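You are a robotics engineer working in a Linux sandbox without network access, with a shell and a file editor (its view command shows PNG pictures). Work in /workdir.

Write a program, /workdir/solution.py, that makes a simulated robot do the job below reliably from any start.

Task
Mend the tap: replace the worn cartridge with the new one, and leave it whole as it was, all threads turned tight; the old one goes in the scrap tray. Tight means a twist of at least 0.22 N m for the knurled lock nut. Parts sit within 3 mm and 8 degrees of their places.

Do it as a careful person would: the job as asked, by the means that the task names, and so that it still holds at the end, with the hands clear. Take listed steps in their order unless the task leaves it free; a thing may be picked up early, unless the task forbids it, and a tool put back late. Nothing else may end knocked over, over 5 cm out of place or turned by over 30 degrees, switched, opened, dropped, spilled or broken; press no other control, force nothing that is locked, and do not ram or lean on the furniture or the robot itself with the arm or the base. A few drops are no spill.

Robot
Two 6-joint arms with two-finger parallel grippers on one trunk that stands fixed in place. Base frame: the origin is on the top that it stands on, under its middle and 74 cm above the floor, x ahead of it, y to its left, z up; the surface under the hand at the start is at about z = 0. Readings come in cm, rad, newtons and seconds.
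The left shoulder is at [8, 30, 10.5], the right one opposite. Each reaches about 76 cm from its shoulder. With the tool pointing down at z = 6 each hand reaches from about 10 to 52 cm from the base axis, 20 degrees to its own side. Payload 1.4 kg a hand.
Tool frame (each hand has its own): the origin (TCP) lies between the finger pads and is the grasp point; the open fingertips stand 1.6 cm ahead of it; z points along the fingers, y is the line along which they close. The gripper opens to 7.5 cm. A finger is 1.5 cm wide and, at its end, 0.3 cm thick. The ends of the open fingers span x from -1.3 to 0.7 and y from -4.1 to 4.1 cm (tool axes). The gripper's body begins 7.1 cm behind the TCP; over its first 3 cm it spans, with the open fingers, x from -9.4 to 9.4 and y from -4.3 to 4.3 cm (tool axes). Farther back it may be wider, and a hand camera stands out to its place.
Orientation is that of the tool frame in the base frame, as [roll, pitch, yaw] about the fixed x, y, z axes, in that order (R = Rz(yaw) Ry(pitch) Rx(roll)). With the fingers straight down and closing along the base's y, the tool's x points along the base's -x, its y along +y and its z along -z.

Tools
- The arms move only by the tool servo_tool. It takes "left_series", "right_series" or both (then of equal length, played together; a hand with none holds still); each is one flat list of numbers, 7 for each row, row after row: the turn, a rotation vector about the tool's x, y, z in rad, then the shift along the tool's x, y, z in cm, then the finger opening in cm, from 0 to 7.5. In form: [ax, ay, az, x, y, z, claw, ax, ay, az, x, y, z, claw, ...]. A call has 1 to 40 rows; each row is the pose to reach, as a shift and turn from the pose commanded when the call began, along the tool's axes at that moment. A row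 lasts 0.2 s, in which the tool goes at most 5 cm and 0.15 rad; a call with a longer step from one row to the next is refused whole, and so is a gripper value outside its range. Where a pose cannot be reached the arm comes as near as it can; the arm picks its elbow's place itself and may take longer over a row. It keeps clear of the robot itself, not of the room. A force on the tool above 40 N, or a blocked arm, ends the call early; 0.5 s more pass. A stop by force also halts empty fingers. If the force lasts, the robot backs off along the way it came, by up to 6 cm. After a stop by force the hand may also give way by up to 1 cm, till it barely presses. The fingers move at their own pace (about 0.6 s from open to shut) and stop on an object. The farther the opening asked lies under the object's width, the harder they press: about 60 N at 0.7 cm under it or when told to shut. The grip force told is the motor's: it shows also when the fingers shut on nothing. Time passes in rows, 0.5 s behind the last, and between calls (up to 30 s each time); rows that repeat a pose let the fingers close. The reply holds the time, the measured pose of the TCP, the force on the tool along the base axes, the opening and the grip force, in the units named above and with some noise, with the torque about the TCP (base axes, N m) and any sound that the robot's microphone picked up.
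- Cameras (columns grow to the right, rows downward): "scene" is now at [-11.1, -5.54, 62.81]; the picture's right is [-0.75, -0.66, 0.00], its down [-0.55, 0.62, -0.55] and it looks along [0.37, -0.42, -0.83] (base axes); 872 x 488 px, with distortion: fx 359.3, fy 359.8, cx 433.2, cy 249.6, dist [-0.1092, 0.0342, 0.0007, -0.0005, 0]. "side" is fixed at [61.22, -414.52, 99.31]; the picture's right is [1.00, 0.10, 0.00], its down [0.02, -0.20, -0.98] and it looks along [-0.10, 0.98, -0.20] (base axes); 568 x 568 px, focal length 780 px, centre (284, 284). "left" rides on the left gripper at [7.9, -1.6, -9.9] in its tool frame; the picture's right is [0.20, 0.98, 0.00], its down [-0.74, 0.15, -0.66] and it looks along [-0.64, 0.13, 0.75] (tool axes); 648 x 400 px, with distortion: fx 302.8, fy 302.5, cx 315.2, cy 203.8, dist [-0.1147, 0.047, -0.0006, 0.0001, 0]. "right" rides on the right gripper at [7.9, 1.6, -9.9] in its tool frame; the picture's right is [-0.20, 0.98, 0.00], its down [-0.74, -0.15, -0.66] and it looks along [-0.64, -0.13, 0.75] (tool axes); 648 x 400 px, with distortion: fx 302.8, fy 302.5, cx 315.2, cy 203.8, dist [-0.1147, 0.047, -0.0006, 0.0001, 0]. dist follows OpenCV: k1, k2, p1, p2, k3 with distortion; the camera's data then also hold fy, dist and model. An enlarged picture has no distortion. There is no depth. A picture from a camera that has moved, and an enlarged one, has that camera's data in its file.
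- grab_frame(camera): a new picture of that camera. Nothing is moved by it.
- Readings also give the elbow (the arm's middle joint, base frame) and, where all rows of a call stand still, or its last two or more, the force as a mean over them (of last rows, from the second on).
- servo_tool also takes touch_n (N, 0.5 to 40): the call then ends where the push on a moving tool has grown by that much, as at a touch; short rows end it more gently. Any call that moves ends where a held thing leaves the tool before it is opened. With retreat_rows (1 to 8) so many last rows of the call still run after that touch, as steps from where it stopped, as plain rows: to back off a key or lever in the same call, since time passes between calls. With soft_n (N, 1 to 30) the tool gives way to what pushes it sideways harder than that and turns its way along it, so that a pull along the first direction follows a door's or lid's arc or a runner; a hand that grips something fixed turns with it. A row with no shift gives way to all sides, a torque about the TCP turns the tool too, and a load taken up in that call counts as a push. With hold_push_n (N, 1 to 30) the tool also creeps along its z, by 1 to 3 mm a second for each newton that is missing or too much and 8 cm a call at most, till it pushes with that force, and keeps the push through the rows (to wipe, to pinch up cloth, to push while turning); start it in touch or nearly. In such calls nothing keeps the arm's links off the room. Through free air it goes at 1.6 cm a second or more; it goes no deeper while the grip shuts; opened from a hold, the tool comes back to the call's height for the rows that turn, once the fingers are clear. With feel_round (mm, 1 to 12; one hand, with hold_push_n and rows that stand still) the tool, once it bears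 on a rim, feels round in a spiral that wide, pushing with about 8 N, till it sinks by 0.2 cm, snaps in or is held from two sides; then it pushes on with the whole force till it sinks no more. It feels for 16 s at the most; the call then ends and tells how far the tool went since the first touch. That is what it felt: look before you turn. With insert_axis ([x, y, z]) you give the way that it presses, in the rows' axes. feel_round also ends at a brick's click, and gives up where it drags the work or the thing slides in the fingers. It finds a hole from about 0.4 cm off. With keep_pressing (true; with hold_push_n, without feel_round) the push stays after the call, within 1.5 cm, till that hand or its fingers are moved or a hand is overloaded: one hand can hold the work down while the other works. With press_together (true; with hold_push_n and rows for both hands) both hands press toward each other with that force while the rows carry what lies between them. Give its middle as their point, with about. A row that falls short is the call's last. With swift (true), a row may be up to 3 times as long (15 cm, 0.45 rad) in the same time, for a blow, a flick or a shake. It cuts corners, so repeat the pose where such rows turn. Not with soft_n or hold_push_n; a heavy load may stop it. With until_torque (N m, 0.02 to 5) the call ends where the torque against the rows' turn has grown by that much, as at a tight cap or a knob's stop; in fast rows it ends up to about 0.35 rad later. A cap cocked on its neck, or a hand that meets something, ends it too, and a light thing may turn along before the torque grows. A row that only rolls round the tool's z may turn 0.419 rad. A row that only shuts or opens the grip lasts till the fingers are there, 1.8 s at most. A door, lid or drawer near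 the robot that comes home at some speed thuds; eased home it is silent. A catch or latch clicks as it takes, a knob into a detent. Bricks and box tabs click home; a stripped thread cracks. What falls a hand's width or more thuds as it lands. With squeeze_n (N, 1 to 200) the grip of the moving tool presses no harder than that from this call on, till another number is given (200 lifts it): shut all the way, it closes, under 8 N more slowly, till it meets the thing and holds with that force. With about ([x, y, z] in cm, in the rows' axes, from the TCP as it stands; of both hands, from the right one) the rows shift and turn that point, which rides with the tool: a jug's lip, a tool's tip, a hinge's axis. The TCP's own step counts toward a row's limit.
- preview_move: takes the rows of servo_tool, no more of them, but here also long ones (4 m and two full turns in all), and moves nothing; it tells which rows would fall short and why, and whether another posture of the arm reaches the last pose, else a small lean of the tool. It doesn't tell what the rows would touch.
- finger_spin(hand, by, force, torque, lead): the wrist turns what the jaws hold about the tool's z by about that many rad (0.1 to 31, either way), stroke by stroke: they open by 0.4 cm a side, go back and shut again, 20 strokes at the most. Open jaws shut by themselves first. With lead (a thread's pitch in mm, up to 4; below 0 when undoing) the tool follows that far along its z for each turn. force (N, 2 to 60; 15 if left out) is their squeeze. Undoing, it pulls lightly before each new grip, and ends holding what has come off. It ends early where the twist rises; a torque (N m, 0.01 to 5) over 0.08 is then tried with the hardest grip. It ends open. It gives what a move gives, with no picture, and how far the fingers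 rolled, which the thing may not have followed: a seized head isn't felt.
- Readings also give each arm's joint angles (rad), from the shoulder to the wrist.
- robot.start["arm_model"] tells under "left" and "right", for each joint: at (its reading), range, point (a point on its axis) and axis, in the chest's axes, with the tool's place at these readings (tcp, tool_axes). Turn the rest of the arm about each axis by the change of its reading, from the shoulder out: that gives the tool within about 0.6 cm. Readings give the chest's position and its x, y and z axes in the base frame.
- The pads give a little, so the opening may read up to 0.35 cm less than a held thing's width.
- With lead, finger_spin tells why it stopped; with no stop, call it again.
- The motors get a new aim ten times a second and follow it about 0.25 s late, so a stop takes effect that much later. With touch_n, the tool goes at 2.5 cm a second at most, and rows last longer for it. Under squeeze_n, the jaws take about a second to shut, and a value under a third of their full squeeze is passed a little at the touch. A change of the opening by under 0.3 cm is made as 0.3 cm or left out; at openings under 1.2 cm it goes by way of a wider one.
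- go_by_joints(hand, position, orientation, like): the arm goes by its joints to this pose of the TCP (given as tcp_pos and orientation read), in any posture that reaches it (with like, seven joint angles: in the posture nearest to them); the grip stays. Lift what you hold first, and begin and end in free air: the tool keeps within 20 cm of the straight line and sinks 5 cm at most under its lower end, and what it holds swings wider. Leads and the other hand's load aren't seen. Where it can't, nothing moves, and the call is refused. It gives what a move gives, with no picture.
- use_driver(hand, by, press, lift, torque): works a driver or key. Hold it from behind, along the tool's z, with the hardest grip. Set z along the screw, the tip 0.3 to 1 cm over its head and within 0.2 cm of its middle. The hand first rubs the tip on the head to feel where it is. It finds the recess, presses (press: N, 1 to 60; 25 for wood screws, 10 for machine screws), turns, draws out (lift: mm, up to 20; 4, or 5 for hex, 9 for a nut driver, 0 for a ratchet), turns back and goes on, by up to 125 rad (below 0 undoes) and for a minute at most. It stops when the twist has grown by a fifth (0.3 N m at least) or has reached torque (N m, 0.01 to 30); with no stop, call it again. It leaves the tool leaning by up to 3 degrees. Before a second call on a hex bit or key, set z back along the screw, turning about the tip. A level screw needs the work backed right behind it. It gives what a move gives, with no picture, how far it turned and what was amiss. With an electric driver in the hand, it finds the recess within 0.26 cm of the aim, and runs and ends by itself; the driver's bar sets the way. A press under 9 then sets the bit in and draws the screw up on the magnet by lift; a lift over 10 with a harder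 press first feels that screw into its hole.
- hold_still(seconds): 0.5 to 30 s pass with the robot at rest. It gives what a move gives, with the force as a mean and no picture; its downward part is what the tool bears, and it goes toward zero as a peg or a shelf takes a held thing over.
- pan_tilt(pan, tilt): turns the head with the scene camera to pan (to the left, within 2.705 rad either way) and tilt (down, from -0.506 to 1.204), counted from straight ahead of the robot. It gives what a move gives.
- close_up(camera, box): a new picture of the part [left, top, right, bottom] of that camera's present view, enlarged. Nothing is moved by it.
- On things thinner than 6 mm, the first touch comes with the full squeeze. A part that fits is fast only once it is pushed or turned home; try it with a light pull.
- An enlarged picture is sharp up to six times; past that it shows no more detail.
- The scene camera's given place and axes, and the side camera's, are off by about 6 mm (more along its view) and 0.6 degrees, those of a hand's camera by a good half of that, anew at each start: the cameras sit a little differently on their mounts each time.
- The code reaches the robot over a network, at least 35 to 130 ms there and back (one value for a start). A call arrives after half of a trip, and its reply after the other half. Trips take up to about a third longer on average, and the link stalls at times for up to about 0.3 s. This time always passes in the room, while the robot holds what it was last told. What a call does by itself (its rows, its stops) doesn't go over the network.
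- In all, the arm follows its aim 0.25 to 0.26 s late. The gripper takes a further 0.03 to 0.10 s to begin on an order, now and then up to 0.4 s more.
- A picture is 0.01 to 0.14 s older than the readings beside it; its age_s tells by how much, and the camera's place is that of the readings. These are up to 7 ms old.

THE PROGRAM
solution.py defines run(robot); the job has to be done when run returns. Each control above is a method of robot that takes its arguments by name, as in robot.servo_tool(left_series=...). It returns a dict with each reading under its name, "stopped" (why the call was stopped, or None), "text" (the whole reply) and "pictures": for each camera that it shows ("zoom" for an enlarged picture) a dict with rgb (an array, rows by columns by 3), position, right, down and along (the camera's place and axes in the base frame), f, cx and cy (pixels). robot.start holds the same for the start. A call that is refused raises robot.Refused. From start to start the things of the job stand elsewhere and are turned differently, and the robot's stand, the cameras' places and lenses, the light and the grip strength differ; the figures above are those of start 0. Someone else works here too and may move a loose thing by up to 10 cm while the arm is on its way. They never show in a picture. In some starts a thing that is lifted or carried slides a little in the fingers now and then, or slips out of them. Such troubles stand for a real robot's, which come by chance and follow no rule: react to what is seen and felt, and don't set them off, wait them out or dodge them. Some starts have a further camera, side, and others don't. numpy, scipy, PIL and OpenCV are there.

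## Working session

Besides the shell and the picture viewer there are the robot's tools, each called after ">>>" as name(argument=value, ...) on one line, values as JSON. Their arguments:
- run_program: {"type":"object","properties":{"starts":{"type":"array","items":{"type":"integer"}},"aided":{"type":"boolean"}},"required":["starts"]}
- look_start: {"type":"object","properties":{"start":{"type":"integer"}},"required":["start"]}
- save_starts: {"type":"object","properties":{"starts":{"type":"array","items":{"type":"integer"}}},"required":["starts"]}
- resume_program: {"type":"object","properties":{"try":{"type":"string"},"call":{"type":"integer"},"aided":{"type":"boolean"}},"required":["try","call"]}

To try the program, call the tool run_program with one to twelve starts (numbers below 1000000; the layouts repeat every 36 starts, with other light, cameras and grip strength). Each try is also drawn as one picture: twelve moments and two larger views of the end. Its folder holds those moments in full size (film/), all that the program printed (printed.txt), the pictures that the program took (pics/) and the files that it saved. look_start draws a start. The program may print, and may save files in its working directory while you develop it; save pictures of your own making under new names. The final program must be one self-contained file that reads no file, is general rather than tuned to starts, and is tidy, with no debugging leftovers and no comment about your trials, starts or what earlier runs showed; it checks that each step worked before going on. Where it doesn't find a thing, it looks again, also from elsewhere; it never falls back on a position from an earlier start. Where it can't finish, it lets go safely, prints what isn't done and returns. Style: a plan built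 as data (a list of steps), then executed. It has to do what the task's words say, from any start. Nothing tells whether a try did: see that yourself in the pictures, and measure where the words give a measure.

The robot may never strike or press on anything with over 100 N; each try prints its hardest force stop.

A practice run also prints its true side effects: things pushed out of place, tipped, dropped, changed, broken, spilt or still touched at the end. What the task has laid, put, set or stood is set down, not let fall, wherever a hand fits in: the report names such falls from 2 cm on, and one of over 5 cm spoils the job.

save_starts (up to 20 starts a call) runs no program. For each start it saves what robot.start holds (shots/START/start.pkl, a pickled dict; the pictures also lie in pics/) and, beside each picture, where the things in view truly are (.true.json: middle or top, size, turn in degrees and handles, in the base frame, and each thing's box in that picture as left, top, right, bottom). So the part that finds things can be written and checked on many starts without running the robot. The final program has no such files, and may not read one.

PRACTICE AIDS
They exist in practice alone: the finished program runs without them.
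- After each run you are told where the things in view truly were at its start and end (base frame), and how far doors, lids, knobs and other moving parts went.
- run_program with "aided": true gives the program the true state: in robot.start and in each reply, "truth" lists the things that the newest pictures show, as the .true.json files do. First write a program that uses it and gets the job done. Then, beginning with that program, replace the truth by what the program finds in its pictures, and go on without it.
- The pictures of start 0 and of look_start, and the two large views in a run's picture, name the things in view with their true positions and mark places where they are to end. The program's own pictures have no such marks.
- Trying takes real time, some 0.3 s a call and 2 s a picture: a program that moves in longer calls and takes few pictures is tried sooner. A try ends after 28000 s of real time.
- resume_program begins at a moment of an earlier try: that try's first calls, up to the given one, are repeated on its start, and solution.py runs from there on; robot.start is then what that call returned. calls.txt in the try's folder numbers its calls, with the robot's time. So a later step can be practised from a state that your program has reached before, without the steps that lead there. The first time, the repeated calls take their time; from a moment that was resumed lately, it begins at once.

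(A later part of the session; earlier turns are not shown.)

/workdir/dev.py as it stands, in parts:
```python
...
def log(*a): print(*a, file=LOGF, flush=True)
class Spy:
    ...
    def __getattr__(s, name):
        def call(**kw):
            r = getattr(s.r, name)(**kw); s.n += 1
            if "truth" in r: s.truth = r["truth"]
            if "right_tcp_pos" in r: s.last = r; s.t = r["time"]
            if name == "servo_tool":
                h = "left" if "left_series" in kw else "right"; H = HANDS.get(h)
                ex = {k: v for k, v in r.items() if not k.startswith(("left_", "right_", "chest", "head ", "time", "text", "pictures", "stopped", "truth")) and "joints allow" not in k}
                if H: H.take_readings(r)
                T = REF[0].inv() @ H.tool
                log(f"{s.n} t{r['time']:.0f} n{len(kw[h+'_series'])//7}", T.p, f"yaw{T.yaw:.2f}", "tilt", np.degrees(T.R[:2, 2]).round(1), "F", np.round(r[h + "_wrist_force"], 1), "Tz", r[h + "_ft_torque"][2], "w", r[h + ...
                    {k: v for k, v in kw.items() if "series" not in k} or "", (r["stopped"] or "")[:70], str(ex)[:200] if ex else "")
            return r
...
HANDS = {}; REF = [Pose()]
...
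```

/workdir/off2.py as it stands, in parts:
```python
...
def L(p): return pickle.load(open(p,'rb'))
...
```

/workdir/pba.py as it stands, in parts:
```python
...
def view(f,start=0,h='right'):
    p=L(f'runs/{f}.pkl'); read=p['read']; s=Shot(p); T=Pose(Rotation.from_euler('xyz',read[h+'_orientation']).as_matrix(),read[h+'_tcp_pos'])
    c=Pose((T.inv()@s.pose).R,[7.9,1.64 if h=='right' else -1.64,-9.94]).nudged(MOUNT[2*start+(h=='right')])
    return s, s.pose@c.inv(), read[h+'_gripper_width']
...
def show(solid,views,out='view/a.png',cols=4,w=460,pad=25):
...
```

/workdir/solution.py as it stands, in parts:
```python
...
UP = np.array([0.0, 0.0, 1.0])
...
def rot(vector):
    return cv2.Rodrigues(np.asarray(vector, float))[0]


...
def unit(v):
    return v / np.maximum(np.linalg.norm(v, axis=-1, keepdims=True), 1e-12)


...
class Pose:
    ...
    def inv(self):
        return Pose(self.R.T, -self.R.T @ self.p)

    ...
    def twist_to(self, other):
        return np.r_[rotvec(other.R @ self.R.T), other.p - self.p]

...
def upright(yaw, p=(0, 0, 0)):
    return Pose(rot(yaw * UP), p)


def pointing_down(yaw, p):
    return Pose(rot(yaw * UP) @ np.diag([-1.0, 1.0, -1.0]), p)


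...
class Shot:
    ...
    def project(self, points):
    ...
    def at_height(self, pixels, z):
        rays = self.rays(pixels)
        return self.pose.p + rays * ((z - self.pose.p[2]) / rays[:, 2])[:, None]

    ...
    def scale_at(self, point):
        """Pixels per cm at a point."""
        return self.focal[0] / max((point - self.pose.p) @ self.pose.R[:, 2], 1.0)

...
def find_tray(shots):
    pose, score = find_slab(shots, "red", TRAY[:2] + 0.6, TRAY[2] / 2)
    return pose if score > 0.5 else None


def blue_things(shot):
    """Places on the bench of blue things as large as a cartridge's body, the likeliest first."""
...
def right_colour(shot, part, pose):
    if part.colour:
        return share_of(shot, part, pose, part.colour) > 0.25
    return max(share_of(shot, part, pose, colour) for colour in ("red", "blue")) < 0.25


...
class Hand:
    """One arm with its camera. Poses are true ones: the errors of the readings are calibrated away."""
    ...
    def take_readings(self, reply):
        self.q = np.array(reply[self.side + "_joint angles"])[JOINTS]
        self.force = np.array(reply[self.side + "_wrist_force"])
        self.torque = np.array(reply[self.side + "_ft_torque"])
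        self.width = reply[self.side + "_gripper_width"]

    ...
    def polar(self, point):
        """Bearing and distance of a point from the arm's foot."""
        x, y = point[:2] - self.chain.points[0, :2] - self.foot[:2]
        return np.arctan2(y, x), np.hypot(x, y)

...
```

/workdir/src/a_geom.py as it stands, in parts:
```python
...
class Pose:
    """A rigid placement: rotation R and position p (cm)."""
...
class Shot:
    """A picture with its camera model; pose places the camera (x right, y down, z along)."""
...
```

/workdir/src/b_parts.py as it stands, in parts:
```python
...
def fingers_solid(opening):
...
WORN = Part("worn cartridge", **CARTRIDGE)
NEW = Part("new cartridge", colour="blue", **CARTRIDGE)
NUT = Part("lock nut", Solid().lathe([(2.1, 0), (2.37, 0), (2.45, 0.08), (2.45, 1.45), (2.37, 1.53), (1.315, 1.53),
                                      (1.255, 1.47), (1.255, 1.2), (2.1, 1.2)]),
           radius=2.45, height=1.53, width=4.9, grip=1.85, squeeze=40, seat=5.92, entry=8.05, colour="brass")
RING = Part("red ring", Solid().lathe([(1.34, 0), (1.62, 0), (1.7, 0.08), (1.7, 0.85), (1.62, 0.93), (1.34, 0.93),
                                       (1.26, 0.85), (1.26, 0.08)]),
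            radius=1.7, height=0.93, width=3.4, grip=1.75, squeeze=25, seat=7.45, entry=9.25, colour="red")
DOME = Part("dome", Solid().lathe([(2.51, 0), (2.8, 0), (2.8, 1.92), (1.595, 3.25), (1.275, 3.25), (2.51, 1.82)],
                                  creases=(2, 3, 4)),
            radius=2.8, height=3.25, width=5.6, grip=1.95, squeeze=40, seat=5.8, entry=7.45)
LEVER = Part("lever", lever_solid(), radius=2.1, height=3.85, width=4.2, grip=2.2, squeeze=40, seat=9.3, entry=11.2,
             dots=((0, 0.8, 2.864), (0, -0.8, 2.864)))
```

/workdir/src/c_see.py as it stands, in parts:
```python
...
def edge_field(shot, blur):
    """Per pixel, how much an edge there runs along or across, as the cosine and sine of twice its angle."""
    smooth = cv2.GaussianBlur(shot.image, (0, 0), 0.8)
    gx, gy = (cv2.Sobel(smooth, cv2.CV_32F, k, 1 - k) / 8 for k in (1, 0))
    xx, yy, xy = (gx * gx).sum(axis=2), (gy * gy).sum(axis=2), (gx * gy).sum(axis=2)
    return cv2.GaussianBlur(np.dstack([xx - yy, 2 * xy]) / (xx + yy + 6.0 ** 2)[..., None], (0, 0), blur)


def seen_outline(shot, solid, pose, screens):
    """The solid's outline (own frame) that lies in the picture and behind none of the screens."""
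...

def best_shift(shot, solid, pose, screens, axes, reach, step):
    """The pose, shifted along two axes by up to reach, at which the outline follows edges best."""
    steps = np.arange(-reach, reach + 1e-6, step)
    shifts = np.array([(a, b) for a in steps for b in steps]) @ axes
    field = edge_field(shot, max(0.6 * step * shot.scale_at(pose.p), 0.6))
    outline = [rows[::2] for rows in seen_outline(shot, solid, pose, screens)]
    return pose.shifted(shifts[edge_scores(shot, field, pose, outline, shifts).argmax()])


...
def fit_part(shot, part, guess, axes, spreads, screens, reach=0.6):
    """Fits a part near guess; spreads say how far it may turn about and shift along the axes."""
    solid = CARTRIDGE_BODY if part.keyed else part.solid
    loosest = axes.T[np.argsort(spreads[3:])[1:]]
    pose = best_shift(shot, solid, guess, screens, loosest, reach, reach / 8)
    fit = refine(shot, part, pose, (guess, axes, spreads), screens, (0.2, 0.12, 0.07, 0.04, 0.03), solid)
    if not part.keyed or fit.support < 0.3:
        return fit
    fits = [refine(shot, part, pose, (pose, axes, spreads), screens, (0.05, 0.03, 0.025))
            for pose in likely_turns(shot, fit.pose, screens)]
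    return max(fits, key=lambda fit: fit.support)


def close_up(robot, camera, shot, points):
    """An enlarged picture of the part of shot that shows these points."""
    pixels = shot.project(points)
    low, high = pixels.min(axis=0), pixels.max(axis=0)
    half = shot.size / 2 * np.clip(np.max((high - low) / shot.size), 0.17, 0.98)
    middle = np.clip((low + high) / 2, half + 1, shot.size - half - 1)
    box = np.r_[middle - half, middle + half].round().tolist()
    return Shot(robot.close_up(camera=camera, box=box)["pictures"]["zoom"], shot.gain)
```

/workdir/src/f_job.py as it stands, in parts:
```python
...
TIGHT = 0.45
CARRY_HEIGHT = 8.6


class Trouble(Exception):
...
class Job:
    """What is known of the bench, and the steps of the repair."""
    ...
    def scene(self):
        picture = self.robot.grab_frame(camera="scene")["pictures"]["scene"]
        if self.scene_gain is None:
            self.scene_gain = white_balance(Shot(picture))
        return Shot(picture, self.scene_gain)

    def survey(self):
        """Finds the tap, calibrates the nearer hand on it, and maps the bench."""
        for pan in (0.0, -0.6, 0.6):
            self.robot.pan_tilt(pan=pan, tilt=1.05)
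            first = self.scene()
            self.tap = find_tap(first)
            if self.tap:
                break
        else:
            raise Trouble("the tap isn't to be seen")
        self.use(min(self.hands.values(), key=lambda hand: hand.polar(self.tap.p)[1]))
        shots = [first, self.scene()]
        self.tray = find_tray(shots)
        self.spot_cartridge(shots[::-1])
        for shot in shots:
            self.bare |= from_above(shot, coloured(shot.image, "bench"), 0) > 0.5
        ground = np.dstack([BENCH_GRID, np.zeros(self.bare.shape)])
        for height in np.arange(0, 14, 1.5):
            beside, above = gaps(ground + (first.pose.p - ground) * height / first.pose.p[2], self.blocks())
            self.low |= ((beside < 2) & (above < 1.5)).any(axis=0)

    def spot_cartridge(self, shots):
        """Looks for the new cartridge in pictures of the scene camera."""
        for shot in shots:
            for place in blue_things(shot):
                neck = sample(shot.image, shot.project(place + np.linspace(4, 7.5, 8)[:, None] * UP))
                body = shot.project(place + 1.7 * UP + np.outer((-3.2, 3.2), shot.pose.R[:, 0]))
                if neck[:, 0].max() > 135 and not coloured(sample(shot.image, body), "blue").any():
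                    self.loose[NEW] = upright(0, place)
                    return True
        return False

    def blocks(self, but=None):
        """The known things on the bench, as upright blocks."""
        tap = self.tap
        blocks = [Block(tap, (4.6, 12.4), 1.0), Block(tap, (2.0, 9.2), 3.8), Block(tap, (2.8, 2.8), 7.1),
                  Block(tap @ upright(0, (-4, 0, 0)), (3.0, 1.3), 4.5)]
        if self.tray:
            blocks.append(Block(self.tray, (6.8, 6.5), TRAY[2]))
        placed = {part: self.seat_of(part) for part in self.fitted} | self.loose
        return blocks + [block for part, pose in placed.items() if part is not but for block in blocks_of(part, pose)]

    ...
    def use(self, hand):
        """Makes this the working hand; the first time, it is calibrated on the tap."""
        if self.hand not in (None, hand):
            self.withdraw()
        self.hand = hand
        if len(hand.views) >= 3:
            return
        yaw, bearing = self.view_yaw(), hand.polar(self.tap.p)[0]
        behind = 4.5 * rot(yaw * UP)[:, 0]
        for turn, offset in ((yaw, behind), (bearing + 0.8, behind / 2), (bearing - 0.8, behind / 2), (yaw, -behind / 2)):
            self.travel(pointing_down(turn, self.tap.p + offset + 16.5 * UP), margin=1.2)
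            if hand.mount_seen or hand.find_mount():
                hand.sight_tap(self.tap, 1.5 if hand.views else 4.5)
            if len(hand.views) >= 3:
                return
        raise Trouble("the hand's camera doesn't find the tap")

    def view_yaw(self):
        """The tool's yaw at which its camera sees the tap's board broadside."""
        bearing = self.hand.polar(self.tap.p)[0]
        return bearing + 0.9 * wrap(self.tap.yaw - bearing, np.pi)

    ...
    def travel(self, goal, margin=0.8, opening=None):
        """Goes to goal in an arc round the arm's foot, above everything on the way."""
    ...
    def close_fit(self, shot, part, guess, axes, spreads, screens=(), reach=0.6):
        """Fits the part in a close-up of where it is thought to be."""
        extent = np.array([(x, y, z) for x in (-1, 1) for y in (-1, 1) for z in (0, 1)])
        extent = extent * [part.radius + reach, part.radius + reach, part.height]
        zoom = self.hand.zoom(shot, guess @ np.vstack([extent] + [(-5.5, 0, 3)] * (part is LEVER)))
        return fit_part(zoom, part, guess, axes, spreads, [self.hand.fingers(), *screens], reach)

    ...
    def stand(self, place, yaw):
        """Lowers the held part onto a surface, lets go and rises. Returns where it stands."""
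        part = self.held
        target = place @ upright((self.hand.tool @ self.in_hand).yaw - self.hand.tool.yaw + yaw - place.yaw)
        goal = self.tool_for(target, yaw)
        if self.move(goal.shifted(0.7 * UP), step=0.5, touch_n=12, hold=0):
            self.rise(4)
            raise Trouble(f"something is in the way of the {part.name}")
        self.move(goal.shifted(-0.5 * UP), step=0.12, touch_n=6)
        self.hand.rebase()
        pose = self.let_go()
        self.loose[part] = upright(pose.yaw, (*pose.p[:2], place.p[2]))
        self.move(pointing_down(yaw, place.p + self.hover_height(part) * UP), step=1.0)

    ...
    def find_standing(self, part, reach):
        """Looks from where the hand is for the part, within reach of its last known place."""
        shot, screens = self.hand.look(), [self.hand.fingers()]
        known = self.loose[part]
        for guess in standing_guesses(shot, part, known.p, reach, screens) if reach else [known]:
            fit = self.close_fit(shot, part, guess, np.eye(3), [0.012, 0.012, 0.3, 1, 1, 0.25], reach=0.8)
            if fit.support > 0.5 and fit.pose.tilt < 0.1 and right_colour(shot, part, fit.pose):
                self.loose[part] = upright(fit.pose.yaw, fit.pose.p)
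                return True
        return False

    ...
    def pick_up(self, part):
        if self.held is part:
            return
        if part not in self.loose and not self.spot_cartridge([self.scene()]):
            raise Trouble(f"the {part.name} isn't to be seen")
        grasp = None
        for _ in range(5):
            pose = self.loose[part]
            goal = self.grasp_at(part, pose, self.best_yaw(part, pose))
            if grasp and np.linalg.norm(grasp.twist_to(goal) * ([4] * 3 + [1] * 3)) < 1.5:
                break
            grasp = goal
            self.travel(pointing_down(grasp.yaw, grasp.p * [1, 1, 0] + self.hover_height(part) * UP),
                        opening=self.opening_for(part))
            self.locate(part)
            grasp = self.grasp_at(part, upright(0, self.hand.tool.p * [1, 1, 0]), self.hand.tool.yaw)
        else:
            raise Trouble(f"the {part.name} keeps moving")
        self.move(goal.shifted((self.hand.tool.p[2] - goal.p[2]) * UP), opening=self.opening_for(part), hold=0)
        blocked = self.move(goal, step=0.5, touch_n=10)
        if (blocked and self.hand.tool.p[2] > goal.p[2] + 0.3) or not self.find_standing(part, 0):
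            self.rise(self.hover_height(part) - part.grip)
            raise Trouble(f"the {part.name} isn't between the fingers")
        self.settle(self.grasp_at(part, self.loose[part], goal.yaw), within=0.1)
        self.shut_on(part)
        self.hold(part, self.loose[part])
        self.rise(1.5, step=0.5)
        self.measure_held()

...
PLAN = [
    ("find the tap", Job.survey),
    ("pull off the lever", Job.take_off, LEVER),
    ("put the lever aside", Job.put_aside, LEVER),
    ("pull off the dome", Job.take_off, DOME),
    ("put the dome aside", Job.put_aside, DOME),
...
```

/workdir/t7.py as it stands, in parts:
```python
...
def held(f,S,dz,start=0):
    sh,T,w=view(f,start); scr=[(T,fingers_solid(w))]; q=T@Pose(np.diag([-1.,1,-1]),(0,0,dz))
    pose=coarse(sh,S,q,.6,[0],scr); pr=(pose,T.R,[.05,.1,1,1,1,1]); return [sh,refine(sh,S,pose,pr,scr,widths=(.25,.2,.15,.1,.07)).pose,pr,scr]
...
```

View /workdir/runs/014_start0/film.png

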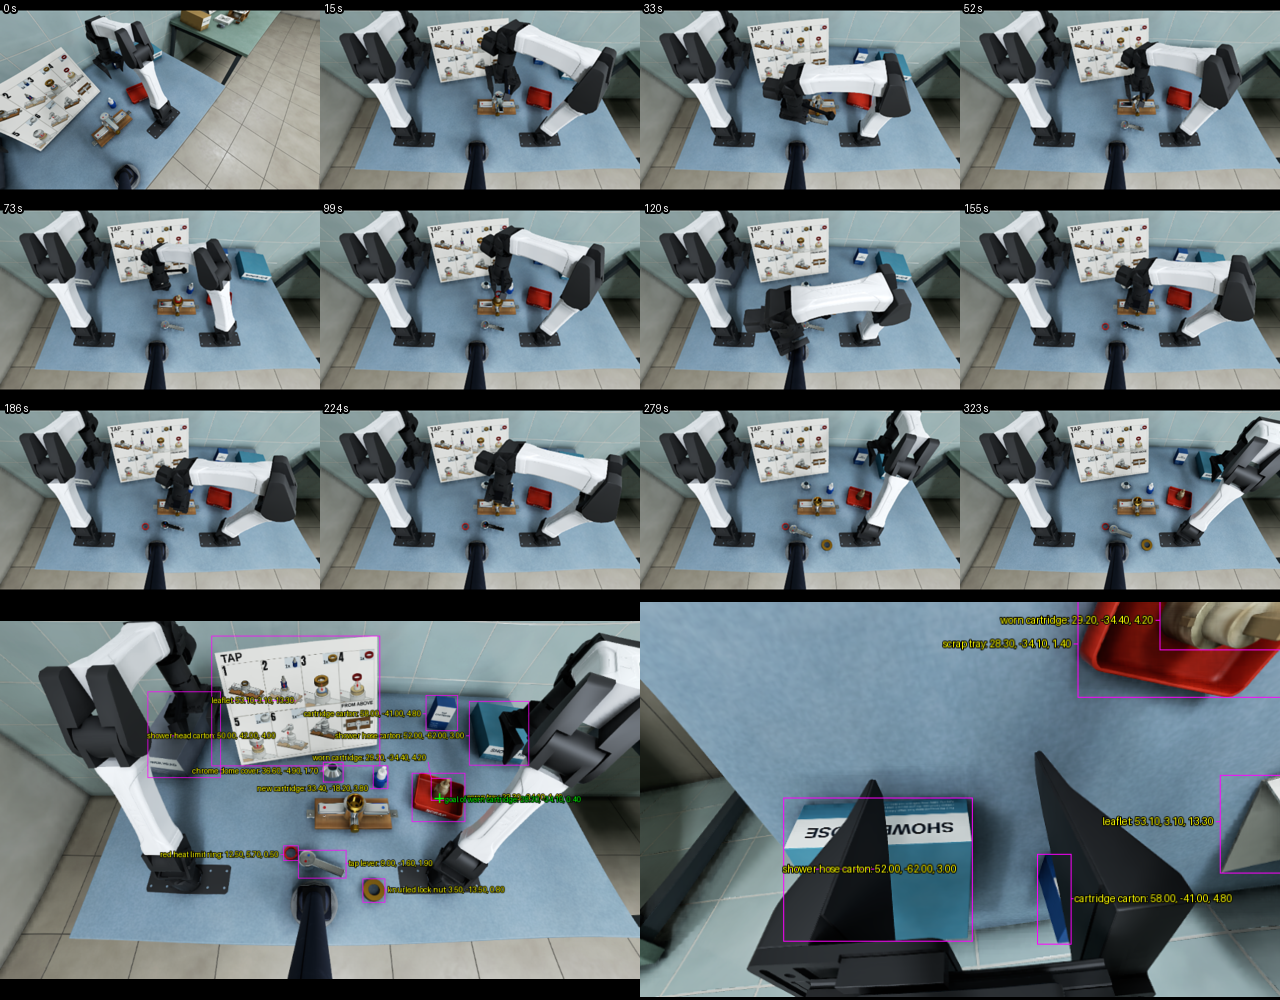

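```bash
cd /workdir; cat mont.py; python3 - <<'E'
import cv2,numpy as np
ims=[cv2.imread(f'runs/014_start0/fit_{n:03d}.jpg') for n in (34,55,82,88,103,152)]
print([i.shape for i in ims])
ims=[cv2.resize(i,(648,400)) for i in ims]
cv2.imwrite('view/a.png',np.vstack([np.hstack(ims[i:i+2]) for i in (0,2,4)]))
E
```

```text
import sys, cv2, numpy as np
def mont(files, out, cols=3, w=600, labels=None):
    ims=[]
    for i,f in enumerate(files):
        im=cv2.imread(f) if isinstance(f,str) else f
        h=int(im.shape[0]*w/im.shape[1]); im=cv2.resize(im,(w,h),interpolation=cv2.INTER_AREA if im.shape[1]>w else cv2.INTER_CUBIC)
        lab=labels[i] if labels else (f[-32:] if isinstance(f,str) else str(i))
        cv2.putText(im,lab,(4,14),0,0.45,(0,0,0),3); cv2.putText(im,lab,(4,14),0,0.45,(0,255,255),1)
        ims.append(im)
    H=max(i.shape[0] for i in ims)
    ims=[np.pad(i,((0,H-i.shape[0]),(0,0),(0,0))) for i in ims]
    while len(ims)%cols: ims.append(np.zeros_like(ims[0]))
    cv2.imwrite(out,np.vstack([np.hstack(ims[i:i+cols]) for i in range(0,len(ims),cols)]))
if __name__=='__main__':
    mont(sys.argv[4:], sys.argv[1], int(sys.argv[2]), int(sys.argv[3]))
[(398, 648, 3), (398, 648, 3), (398, 648, 3), (398, 648, 3), (398, 648, 3), (398, 648, 3)]
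```

View /workdir/view/a.png

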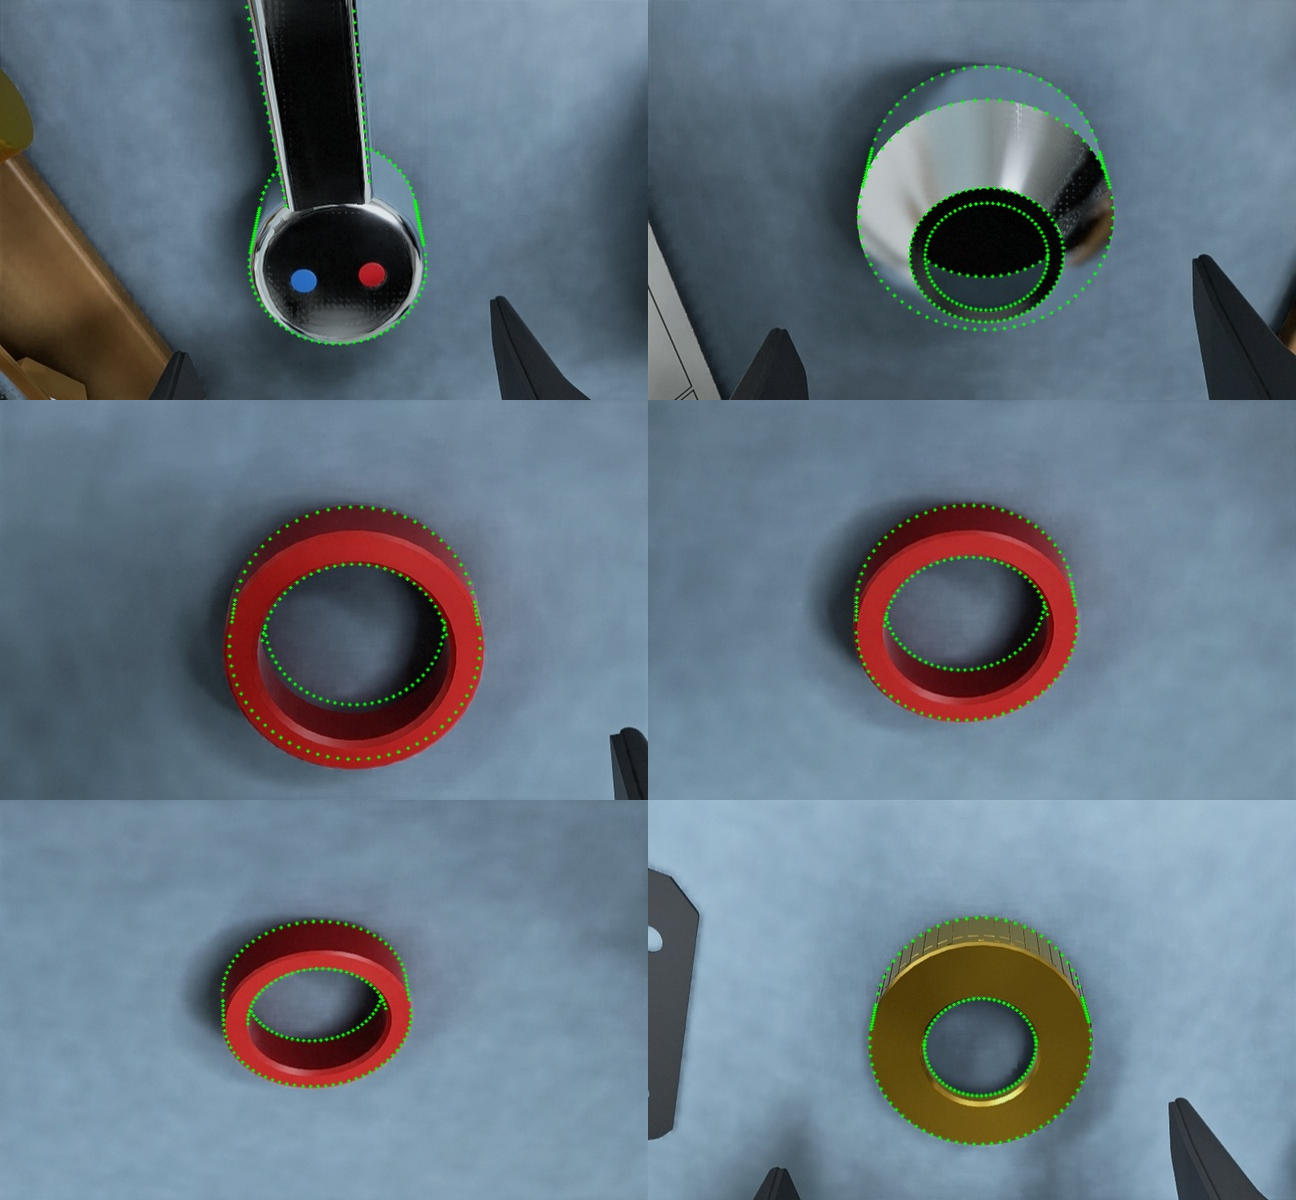

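```bash
cd /workdir; head -20 runs/014_start0/calls.txt | cut -c1-150; python3 - <<'E'
exec(open('off2.py').read())
import time
def loadfit(f):
    im,attrs,pose,name,guess,axes,spreads,tool,width,tap,ns,reach=L(f)
    s=Shot.__new__(Shot); vars(s).update(attrs); s.image=im.astype(np.float32); s.pose=Pose(*pose)
    part=next(p for p in (WORN,NEW,NUT,RING,DOME,LEVER) if p.name==name)
    return s,part,Pose(*guess),axes,spreads,[(Pose(*tool),fingers_solid(width))],Pose(*tap),reach
for n in (34,55,57,58,59,62,82,84,88,98,103,152,172,174,179):
    s,part,g,axes,sp,scr,tap,reach=loadfit(f'runs/014_start0/fit_{n:03d}.pkl')
    out=[]
    for zs in (0.25,0.6,1.0,2.0):
        f=fit_part(s,part,g,axes,[0.012,0.012,0.3,zs+1,zs+1,zs],scr,reach); out.append(f"{f.support:.2f} z{f.pose.p[2]:.2f}")
    print(n,part.name,out)
E
```

```text
1 1.7 s pan_tilt
2 1.9 s grab_frame
3 5.5 s servo_tool
4 5.7 s grab_frame
5 5.8 s close_up
6 6.0 s grab_frame
7 9.6 s servo_tool
8 9.7 s grab_frame
9 13.2 s servo_tool
10 13.4 s grab_frame
11 14.9 s servo_tool
12 15.0 s grab_frame
13 15.3 s grab_frame
14 17.1 s servo_tool
15 17.2 s grab_frame
16 19.9 s servo_tool
17 20.1 s grab_frame
18 21.2 s servo_tool
19 22.2 s servo_tool
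20 23.3 s servo_tool
34 lever ['0.84 z0.31', '0.83 z0.33', '0.83 z0.33', '0.83 z0.33']
55 dome ['0.53 z0.18', '0.76 z0.24', '0.76 z0.25', '0.76 z0.25']
57 dome ['0.36 z0.08', '0.79 z0.23', '0.78 z0.24', '0.78 z0.24']
58 dome ['0.15 z-0.03', '0.16 z-0.04', '0.15 z0.11', '0.15 z0.07']
59 dome ['0.24 z0.02', '0.24 z0.05', '0.25 z0.06', '0.25 z0.05']
62 dome ['0.87 z0.07', '0.87 z0.16', '0.86 z0.10', '0.85 z0.09']
82 red ring ['0.25 z0.17', '0.05 z0.39', '0.86 z0.84', '0.86 z0.84']
84 red ring ['0.29 z0.16', '0.82 z0.58', '0.86 z0.82', '0.86 z0.82']
88 red ring ['0.21 z0.02', '0.72 z0.53', '0.87 z0.69', '0.86 z0.68']
98 red ring ['0.43 z0.02', '0.85 z0.50', '0.84 z0.53', '0.86 z0.63']
103 red ring ['0.54 z0.20', '0.86 z0.43', '0.86 z0.46', '0.86 z0.51']
152 lock nut ['0.91 z0.28', '0.86 z0.24', '0.94 z0.33', '0.93 z0.30']
172 new cartridge ['0.08 z0.03', '0.10 z0.06', '0.08 z0.22', '0.11 z0.02']
174 new cartridge ['0.20 z-0.01', '0.21 z-0.03', '0.19 z-0.09', '0.19 z-0.10']
179 new cartridge ['0.21 z0.03', '0.19 z0.26', '0.20 z0.32', '0.20 z0.34']
```

```bash
cd /workdir; python3 - <<'E'
import re
def sub(f,a,b,n=1):
    s=open(f).read(); assert s.count(a)>=1,(f,a); open(f,'w').write(s.replace(a,b) if n==0 else s.replace(a,b,n))
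sub('src/c_see.py','''def best_shift(shot, solid, pose, screens, axes, reach, step):
    """The pose, shifted along two axes by up to reach, at which the outline follows edges best."""
    steps = np.arange(-reach, reach + 1e-6, step)
    shifts = np.array([(a, b) for a in steps for b in steps]) @ axes
    field = edge_field(shot, max(0.6 * step * shot.scale_at(pose.p), 0.6))
''','''def best_shift(shot, solid, pose, screens, axes, reach, depths):
    """The pose, shifted along two axes and in depth, at which the outline follows edges best."""
    steps = np.linspace(-reach, reach, 17)
    shifts = np.array([(a, b, depth) for a in steps for b in steps for depth in depths])
    shifts = shifts @ np.vstack([axes, unit(pose.p - shot.pose.p)])
    field = edge_field(shot, max(0.075 * reach * shot.scale_at(pose.p), 0.6))
''')
sub('src/c_see.py','''    pose = best_shift(shot, solid, guess, screens, loosest, reach, reach / 8)
''','''    pose = best_shift(shot, solid, guess, screens, loosest, reach, np.arange(-3, 4) * 0.4 if min(spreads[3:]) > 0.5 else [0])
''')
sub('src/c_see.py','''def close_up(robot, camera, shot, points):''','''def surroundings(part, pose, margin):
    """The corners of the space that a close-up of the part should show."""
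    corners = np.array([(x, y, z) for x in (-1, 1) for y in (-1, 1) for z in (0, 1)])
    corners = corners * [part.radius + margin, part.radius + margin, part.height]
    return pose @ np.vstack([corners] + [(-5.5, 0, 3)] * (part is LEVER))


def close_up(robot, camera, shot, points):''')
sub('src/f_job.py','''        extent = np.array([(x, y, z) for x in (-1, 1) for y in (-1, 1) for z in (0, 1)])
        extent = extent * [part.radius + reach, part.radius + reach, part.height]
        zoom = self.hand.zoom(shot, guess @ np.vstack([extent] + [(-5.5, 0, 3)] * (part is LEVER)))
''','''        zoom = self.hand.zoom(shot, surroundings(part, guess, reach))
''')
s=open('src/f_job.py').read()
a=s.index('    def spot_cartridge'); b=s.index('    def blocks(')
s=s[:a]+'''    def spot_cartridge(self, shot):
        """Looks for the new cartridge in the scene camera's present view."""
        for place in blue_things(shot)[:4]:
            zoom = close_up(self.robot, "scene", shot, surroundings(NEW, upright(0, place), 3))
            fit = fit_part(zoom, NEW, upright(0, place), np.eye(3), STANDING, [], reach=1.6)
            if fit.support > 0.45 and right_colour(zoom, NEW, fit.pose):
                self.loose[NEW] = upright(fit.pose.yaw, zoom.at_height(zoom.project(fit.pose.p), 0)[0])
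                return True
        return False

'''+s[b:]
open('src/f_job.py','w').write(s)
sub('src/f_job.py','''        self.use(min(self.hands.values(), key=lambda hand: hand.polar(self.tap.p)[1]))
        shots = [first, self.scene()]
        self.tray = find_tray(shots)
        self.spot_cartridge(shots[::-1])
''','''        self.spot_cartridge(first)
        self.use(min(self.hands.values(), key=lambda hand: hand.polar(self.tap.p)[1]))
        shots = [first, self.scene()]
        self.tray = find_tray(shots)
        if NEW not in self.loose:
            self.spot_cartridge(shots[1])
''')
sub('src/f_job.py','not self.spot_cartridge([self.scene()])','not self.spot_cartridge(self.scene())')
sub('src/f_job.py','CARRY_HEIGHT = 8.6\n','CARRY_HEIGHT = 8.6\nSTANDING = [0.02, 0.02, 0.3, 2, 2, 1]\n')
sub('src/f_job.py','np.eye(3), [0.012, 0.012, 0.3, 1, 1, 0.25], reach=0.8)','np.eye(3), STANDING, reach=0.8)')
sub('src/f_job.py','''        self.loose[part] = upright(pose.yaw, (*pose.p[:2], place.p[2]))
''','''        self.loose[part] = upright(pose.yaw, pose.p)
''')
sub('src/f_job.py','''        yaw, bearing = self.view_yaw(), hand.polar(self.tap.p)[0]
        behind = 4.5 * rot(yaw * UP)[:, 0]
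        for turn, offset in ((yaw, behind), (bearing + 0.8, behind / 2), (bearing - 0.8, behind / 2), (yaw, -behind / 2)):
            self.travel(pointing_down(turn, self.tap.p + offset + 16.5 * UP), margin=1.2)
''','''        for turn, beyond in ((0, 4.5), (0.6, 2), (-0.6, 0), (0, -2.5), (0.3, 4.5)):
            yaw = self.view_yaw() + turn
            self.travel(pointing_down(yaw, self.tap.p + rot(yaw * UP) @ (beyond, 0, 16.5)), margin=1.2)
''')
E
cat > devrun.py <<'E'
import traceback, io, base64
_fit_part = fit_part
def fit_part(shot, part, guess, axes, spreads, screens, reach=0.6):
    t = time.process_time(); fit = _fit_part(shot, part, guess, axes, spreads, screens, reach); n = SPY[0].n
    H = JOB[0].hand or JOB[0].hands["right"]
    d = guess.twist_to(fit.pose); loc = H.tool.inv() @ fit.pose; w = REF[0].inv() @ fit.pose
    log(f"   fit#{n} {part.name} sup {fit.support:.2f} tap", w.p, f"yaw {np.degrees(w.yaw):.1f} tilt {np.degrees(w.tilt):.1f} | tool", loc.p, np.degrees(loc.R[:2, 2]).round(1), f"moved {np.linalg.norm(d[3:]):.2f} cpu {time.process_time() - t:.1f}")
    im = np.clip(255 * (shot.image[:, :, ::-1] / 255) ** .8, 0, 255).astype(np.uint8)
    for u in shot.project(fit.pose @ seen_outline(shot, part.solid, fit.pose, screens)[0]): cv2.circle(im, (int(u[0] * 16), int(u[1] * 16)), 18, (0, 255, 0), -1, cv2.LINE_AA, 4)
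    cv2.imwrite(f"fit_{n:03d}.jpg", im)
    pickle.dump((n, {k: v for k, v in vars(shot).items() if k not in ("image", "pose")}, (shot.pose.R, shot.pose.p), part.name, (guess.R, guess.p), axes, spreads, (H.tool.R, H.tool.p), H.width, (REF[0].R, REF[0].p), len(screens), reach), open(f"fit_{n:03d}.pkl", "wb"))
    return fit
_sight = Hand.sight_tap
def sight_tap(self, tap, reach=1.0):
    REF[0] = tap; before = self.tool; s = _sight(self, tap, reach); d = before.twist_to(self.tool)
    log(f"   see#{SPY[0].n}", s is not None, np.degrees(d[:3]), d[3:], *(("dq", np.degrees(self.offsets), self.foot, self.mount.p) if len(self.views) < 4 else ()))
    return s
Hand.sight_tap = sight_tap
SPY = [None]; JOB = [None]
NAMED = {k: v for k, v in globals().items() if (isinstance(v, type) and v.__module__ == __name__) or isinstance(v, Part)}
NAMED.update(Fit=Fit, Block=Block)
class Saver(pickle.Pickler):
    def persistent_id(s, o): return "robot" if isinstance(o, Spy) else next((k for k, v in NAMED.items() if v is o), None)
class Loader(pickle.Unpickler):
    def persistent_load(s, k): return SPY[0] if k == "robot" else NAMED[k]
def run(robot):
    robot = SPY[0] = Spy(robot); t0 = time.time(); first = 0
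    if RESUME:
        first, robot.n, job = Loader(io.BytesIO(base64.b64decode(RESUME))).load(); REF[0] = job.tap
        for h in job.hands.values():
            if "right_tcp_pos" in robot.start: h.take_readings(robot.start)
        if "time" in robot.start: robot.t = robot.start["time"]
    else: job = Job(robot)
    JOB[0] = job; HANDS.update(job.hands)
    try:
        for i, (what, action, *args) in list(enumerate(PLAN))[first:]:
            Saver(open(f"state_{i:02d}_{robot.n}.pkl", "wb")).dump((i, robot.n, job))
            for attempt in range(3):
                log("==", i, what, attempt, f"call {robot.n} real {time.time() - t0:.0f}")
                try: action(job, *args); break
                except Trouble as e: log("!! TROUBLE", e); print("trouble:", what, e)
            else: print("GAVE UP", what); return
            for t in robot.truth:
                if "centre" in t and args and args[0].name.split()[-1] in t["name"] and "carton" not in t["name"]: log("   TRUTH", t["name"], t["centre"], t["yaw"], t.get("tilt"), t.get("foot_top_z"))
            if i >= LAST: return
    except Exception:
        log(traceback.format_exc()); print(traceback.format_exc()[-700:])
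E
cat > mk.sh <<'E'
# usage: sh mk.sh [final|exp|dev [last step [state file]]]
case "$1" in
 final) cat src/*.py > solution.py;;
 exp) cat src/*.py dev.py exp.py > solution.py;;
 *) cat src/*.py dev.py devrun.py > solution.py; echo "LAST = ${2:-99}" >> solution.py
    if [ -n "$3" ]; then echo "RESUME = '$(base64 -w0 $3)'" >> solution.py; else echo "RESUME = None" >> solution.py; fi;;
esac
python3 -m py_compile solution.py && wc -l solution.py
E
python3 - <<'E'
s=open('/workdir/dev.py').read()
s=s.replace('''            if "truth" in r: s.truth = r["truth"]
''','''            if "truth" in r:
                s.truth = r["truth"]
                for t in s.truth:
                    if "centre" in t:
                        old = s.places.get(t["name"]); s.places[t["name"]] = t["centre"]; held = JOB[0] and JOB[0].held
                        if old is not None and np.linalg.norm(np.subtract(old, t["centre"])) > 0.5 and not (held and held.name.split()[-1] in t["name"]):
                            log(f"   MOVED#{s.n}", t["name"], old, "->", t["centre"], t["yaw"], t.get("tilt"))
''').replace("s.t = 0\n","s.t = 0; s.places = {}\n")
open('/workdir/dev.py','w').write(s)
E
cat >> off2.py <<'E'
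def loadfit(f):
    n,attrs,pose,name,guess,axes,spreads,tool,width,tap,ns,reach=L(f)
    s=Shot.__new__(Shot); vars(s).update(attrs); s.pose=Pose(*pose)
    if isinstance(n,int): s.image=cv2.imread(glob.glob(os.path.dirname(f)+f'/pics/{n:03d}_*.png')[0])[:,:,::-1].astype(np.float32)*s.gain
    else: s.image=n.astype(np.float32)
    part=next(p for p in (WORN,NEW,NUT,RING,DOME,LEVER) if p.name==name)
    return s,part,Pose(*guess),axes,spreads,[(Pose(*tool),fingers_solid(width))],Pose(*tap),reach
E
sh mk.sh dev
```

```text
1551 solution.py
```

>>> run_program(starts=[0,1], aided=true)

```text
start 0: the program ran to its end; ended at 518 s after 312 calls; force stops 1, the hardest at 41 N; side effects: none; picture: runs/015_start0/film.png
truly, at the start (base frame, cm): new cartridge middle [33.4, -18.2, 3.8], turned 48.0 degrees; chrome dome cover middle [23.5, -10.0, 7.5], turned -90.0 degrees; tap lever middle [19.9, -10.0, 11.3], turned -90.0 degrees; scrap tray top [28.3, -34.1, 0.4], turned -109.0 degrees; scrap tray middle [28.3, -34.1, 1.4], turned -109.0 degrees; shower head carton middle [50.0, 42.0, 4.0], turned -99.0 degrees; cartridge carton middle [58.0, -41.0, 4.8], turned -99.0 degrees; leaflet middle [53.1, 3.1, 13.3], turned -79.0 degrees; shower hose carton middle [52.0, -62.0, 3.0], turned -99.0 degrees
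truly, at the end (base frame, cm): new cartridge middle [23.5, -10.0, 7.4], turned 90.0 degrees; chrome dome cover middle [23.5, -10.0, 7.5], turned 19.0 degrees; tap lever middle [19.9, -10.0, 11.3], turned -91.0 degrees; worn cartridge middle [28.5, -34.5, 4.2], turned -94.0 degrees; scrap tray top [28.3, -34.1, 0.4], turned -109.0 degrees; scrap tray middle [28.3, -34.1, 1.4], turned -109.0 degrees; shower head carton middle [50.0, 42.0, 4.0], turned -99.0 degrees; cartridge carton middle [58.0, -41.0, 4.8], turned -99.0 degrees; leaflet middle [53.1, 3.1, 13.3], turned -79.0 degrees; shower hose carton middle [52.0, -62.0, 3.0], turned -99.0 degrees

start 1: the program ran to its end; ended at 587 s after 404 calls; force stops 0; side effects: btap ring is still touched; picture: runs/015_start1/film.png
truly, at the start (base frame, cm): new cartridge middle [34.4, -18.8, 3.8], turned -64.0 degrees; chrome dome cover middle [23.5, -10.0, 7.5], turned -90.0 degrees; tap lever middle [19.9, -10.0, 11.3], turned -90.0 degrees; scrap tray top [36.9, -31.8, 0.4], turned -25.0 degrees; scrap tray middle [36.9, -31.8, 1.4], turned -25.0 degrees; shower head carton middle [50.0, 42.0, 4.0], turned -99.0 degrees; cartridge carton middle [58.0, -41.0, 4.8], turned -99.0 degrees; leaflet middle [58.8, -3.0, 13.3], turned -88.0 degrees; shower hose carton middle [52.0, -62.0, 3.0], turned -99.0 degrees
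truly, at the end (base frame, cm): new cartridge middle [23.5, -10.0, 7.4], turned -92.0 degrees; red heat limit ring middle [23.5, -9.8, 11.9], turned -129.0 degrees; knurled lock nut middle [23.5, -10.0, 6.7], turned -58.0 degrees; chrome dome cover middle [36.6, -4.5, 1.7], turned -20.0 degrees; tap lever middle [11.2, -7.8, 1.9], turned -17.0 degrees; worn cartridge middle [37.6, -31.7, 4.2], turned -92.0 degrees; scrap tray top [36.9, -31.8, 0.4], turned -25.0 degrees; shower head carton middle [50.0, 42.0, 4.0], turned -99.0 degrees; scrap tray middle [36.9, -31.8, 1.4], turned -25.0 degrees; leaflet middle [58.8, -3.0, 13.3], turned -88.0 degrees
trouble: put on the red ring the red ring doesn't go on
trouble: put on the red ring the red ring doesn't go on
trouble: put on the red ring the red ring doesn't go on
GAVE UP put on the red ring
```

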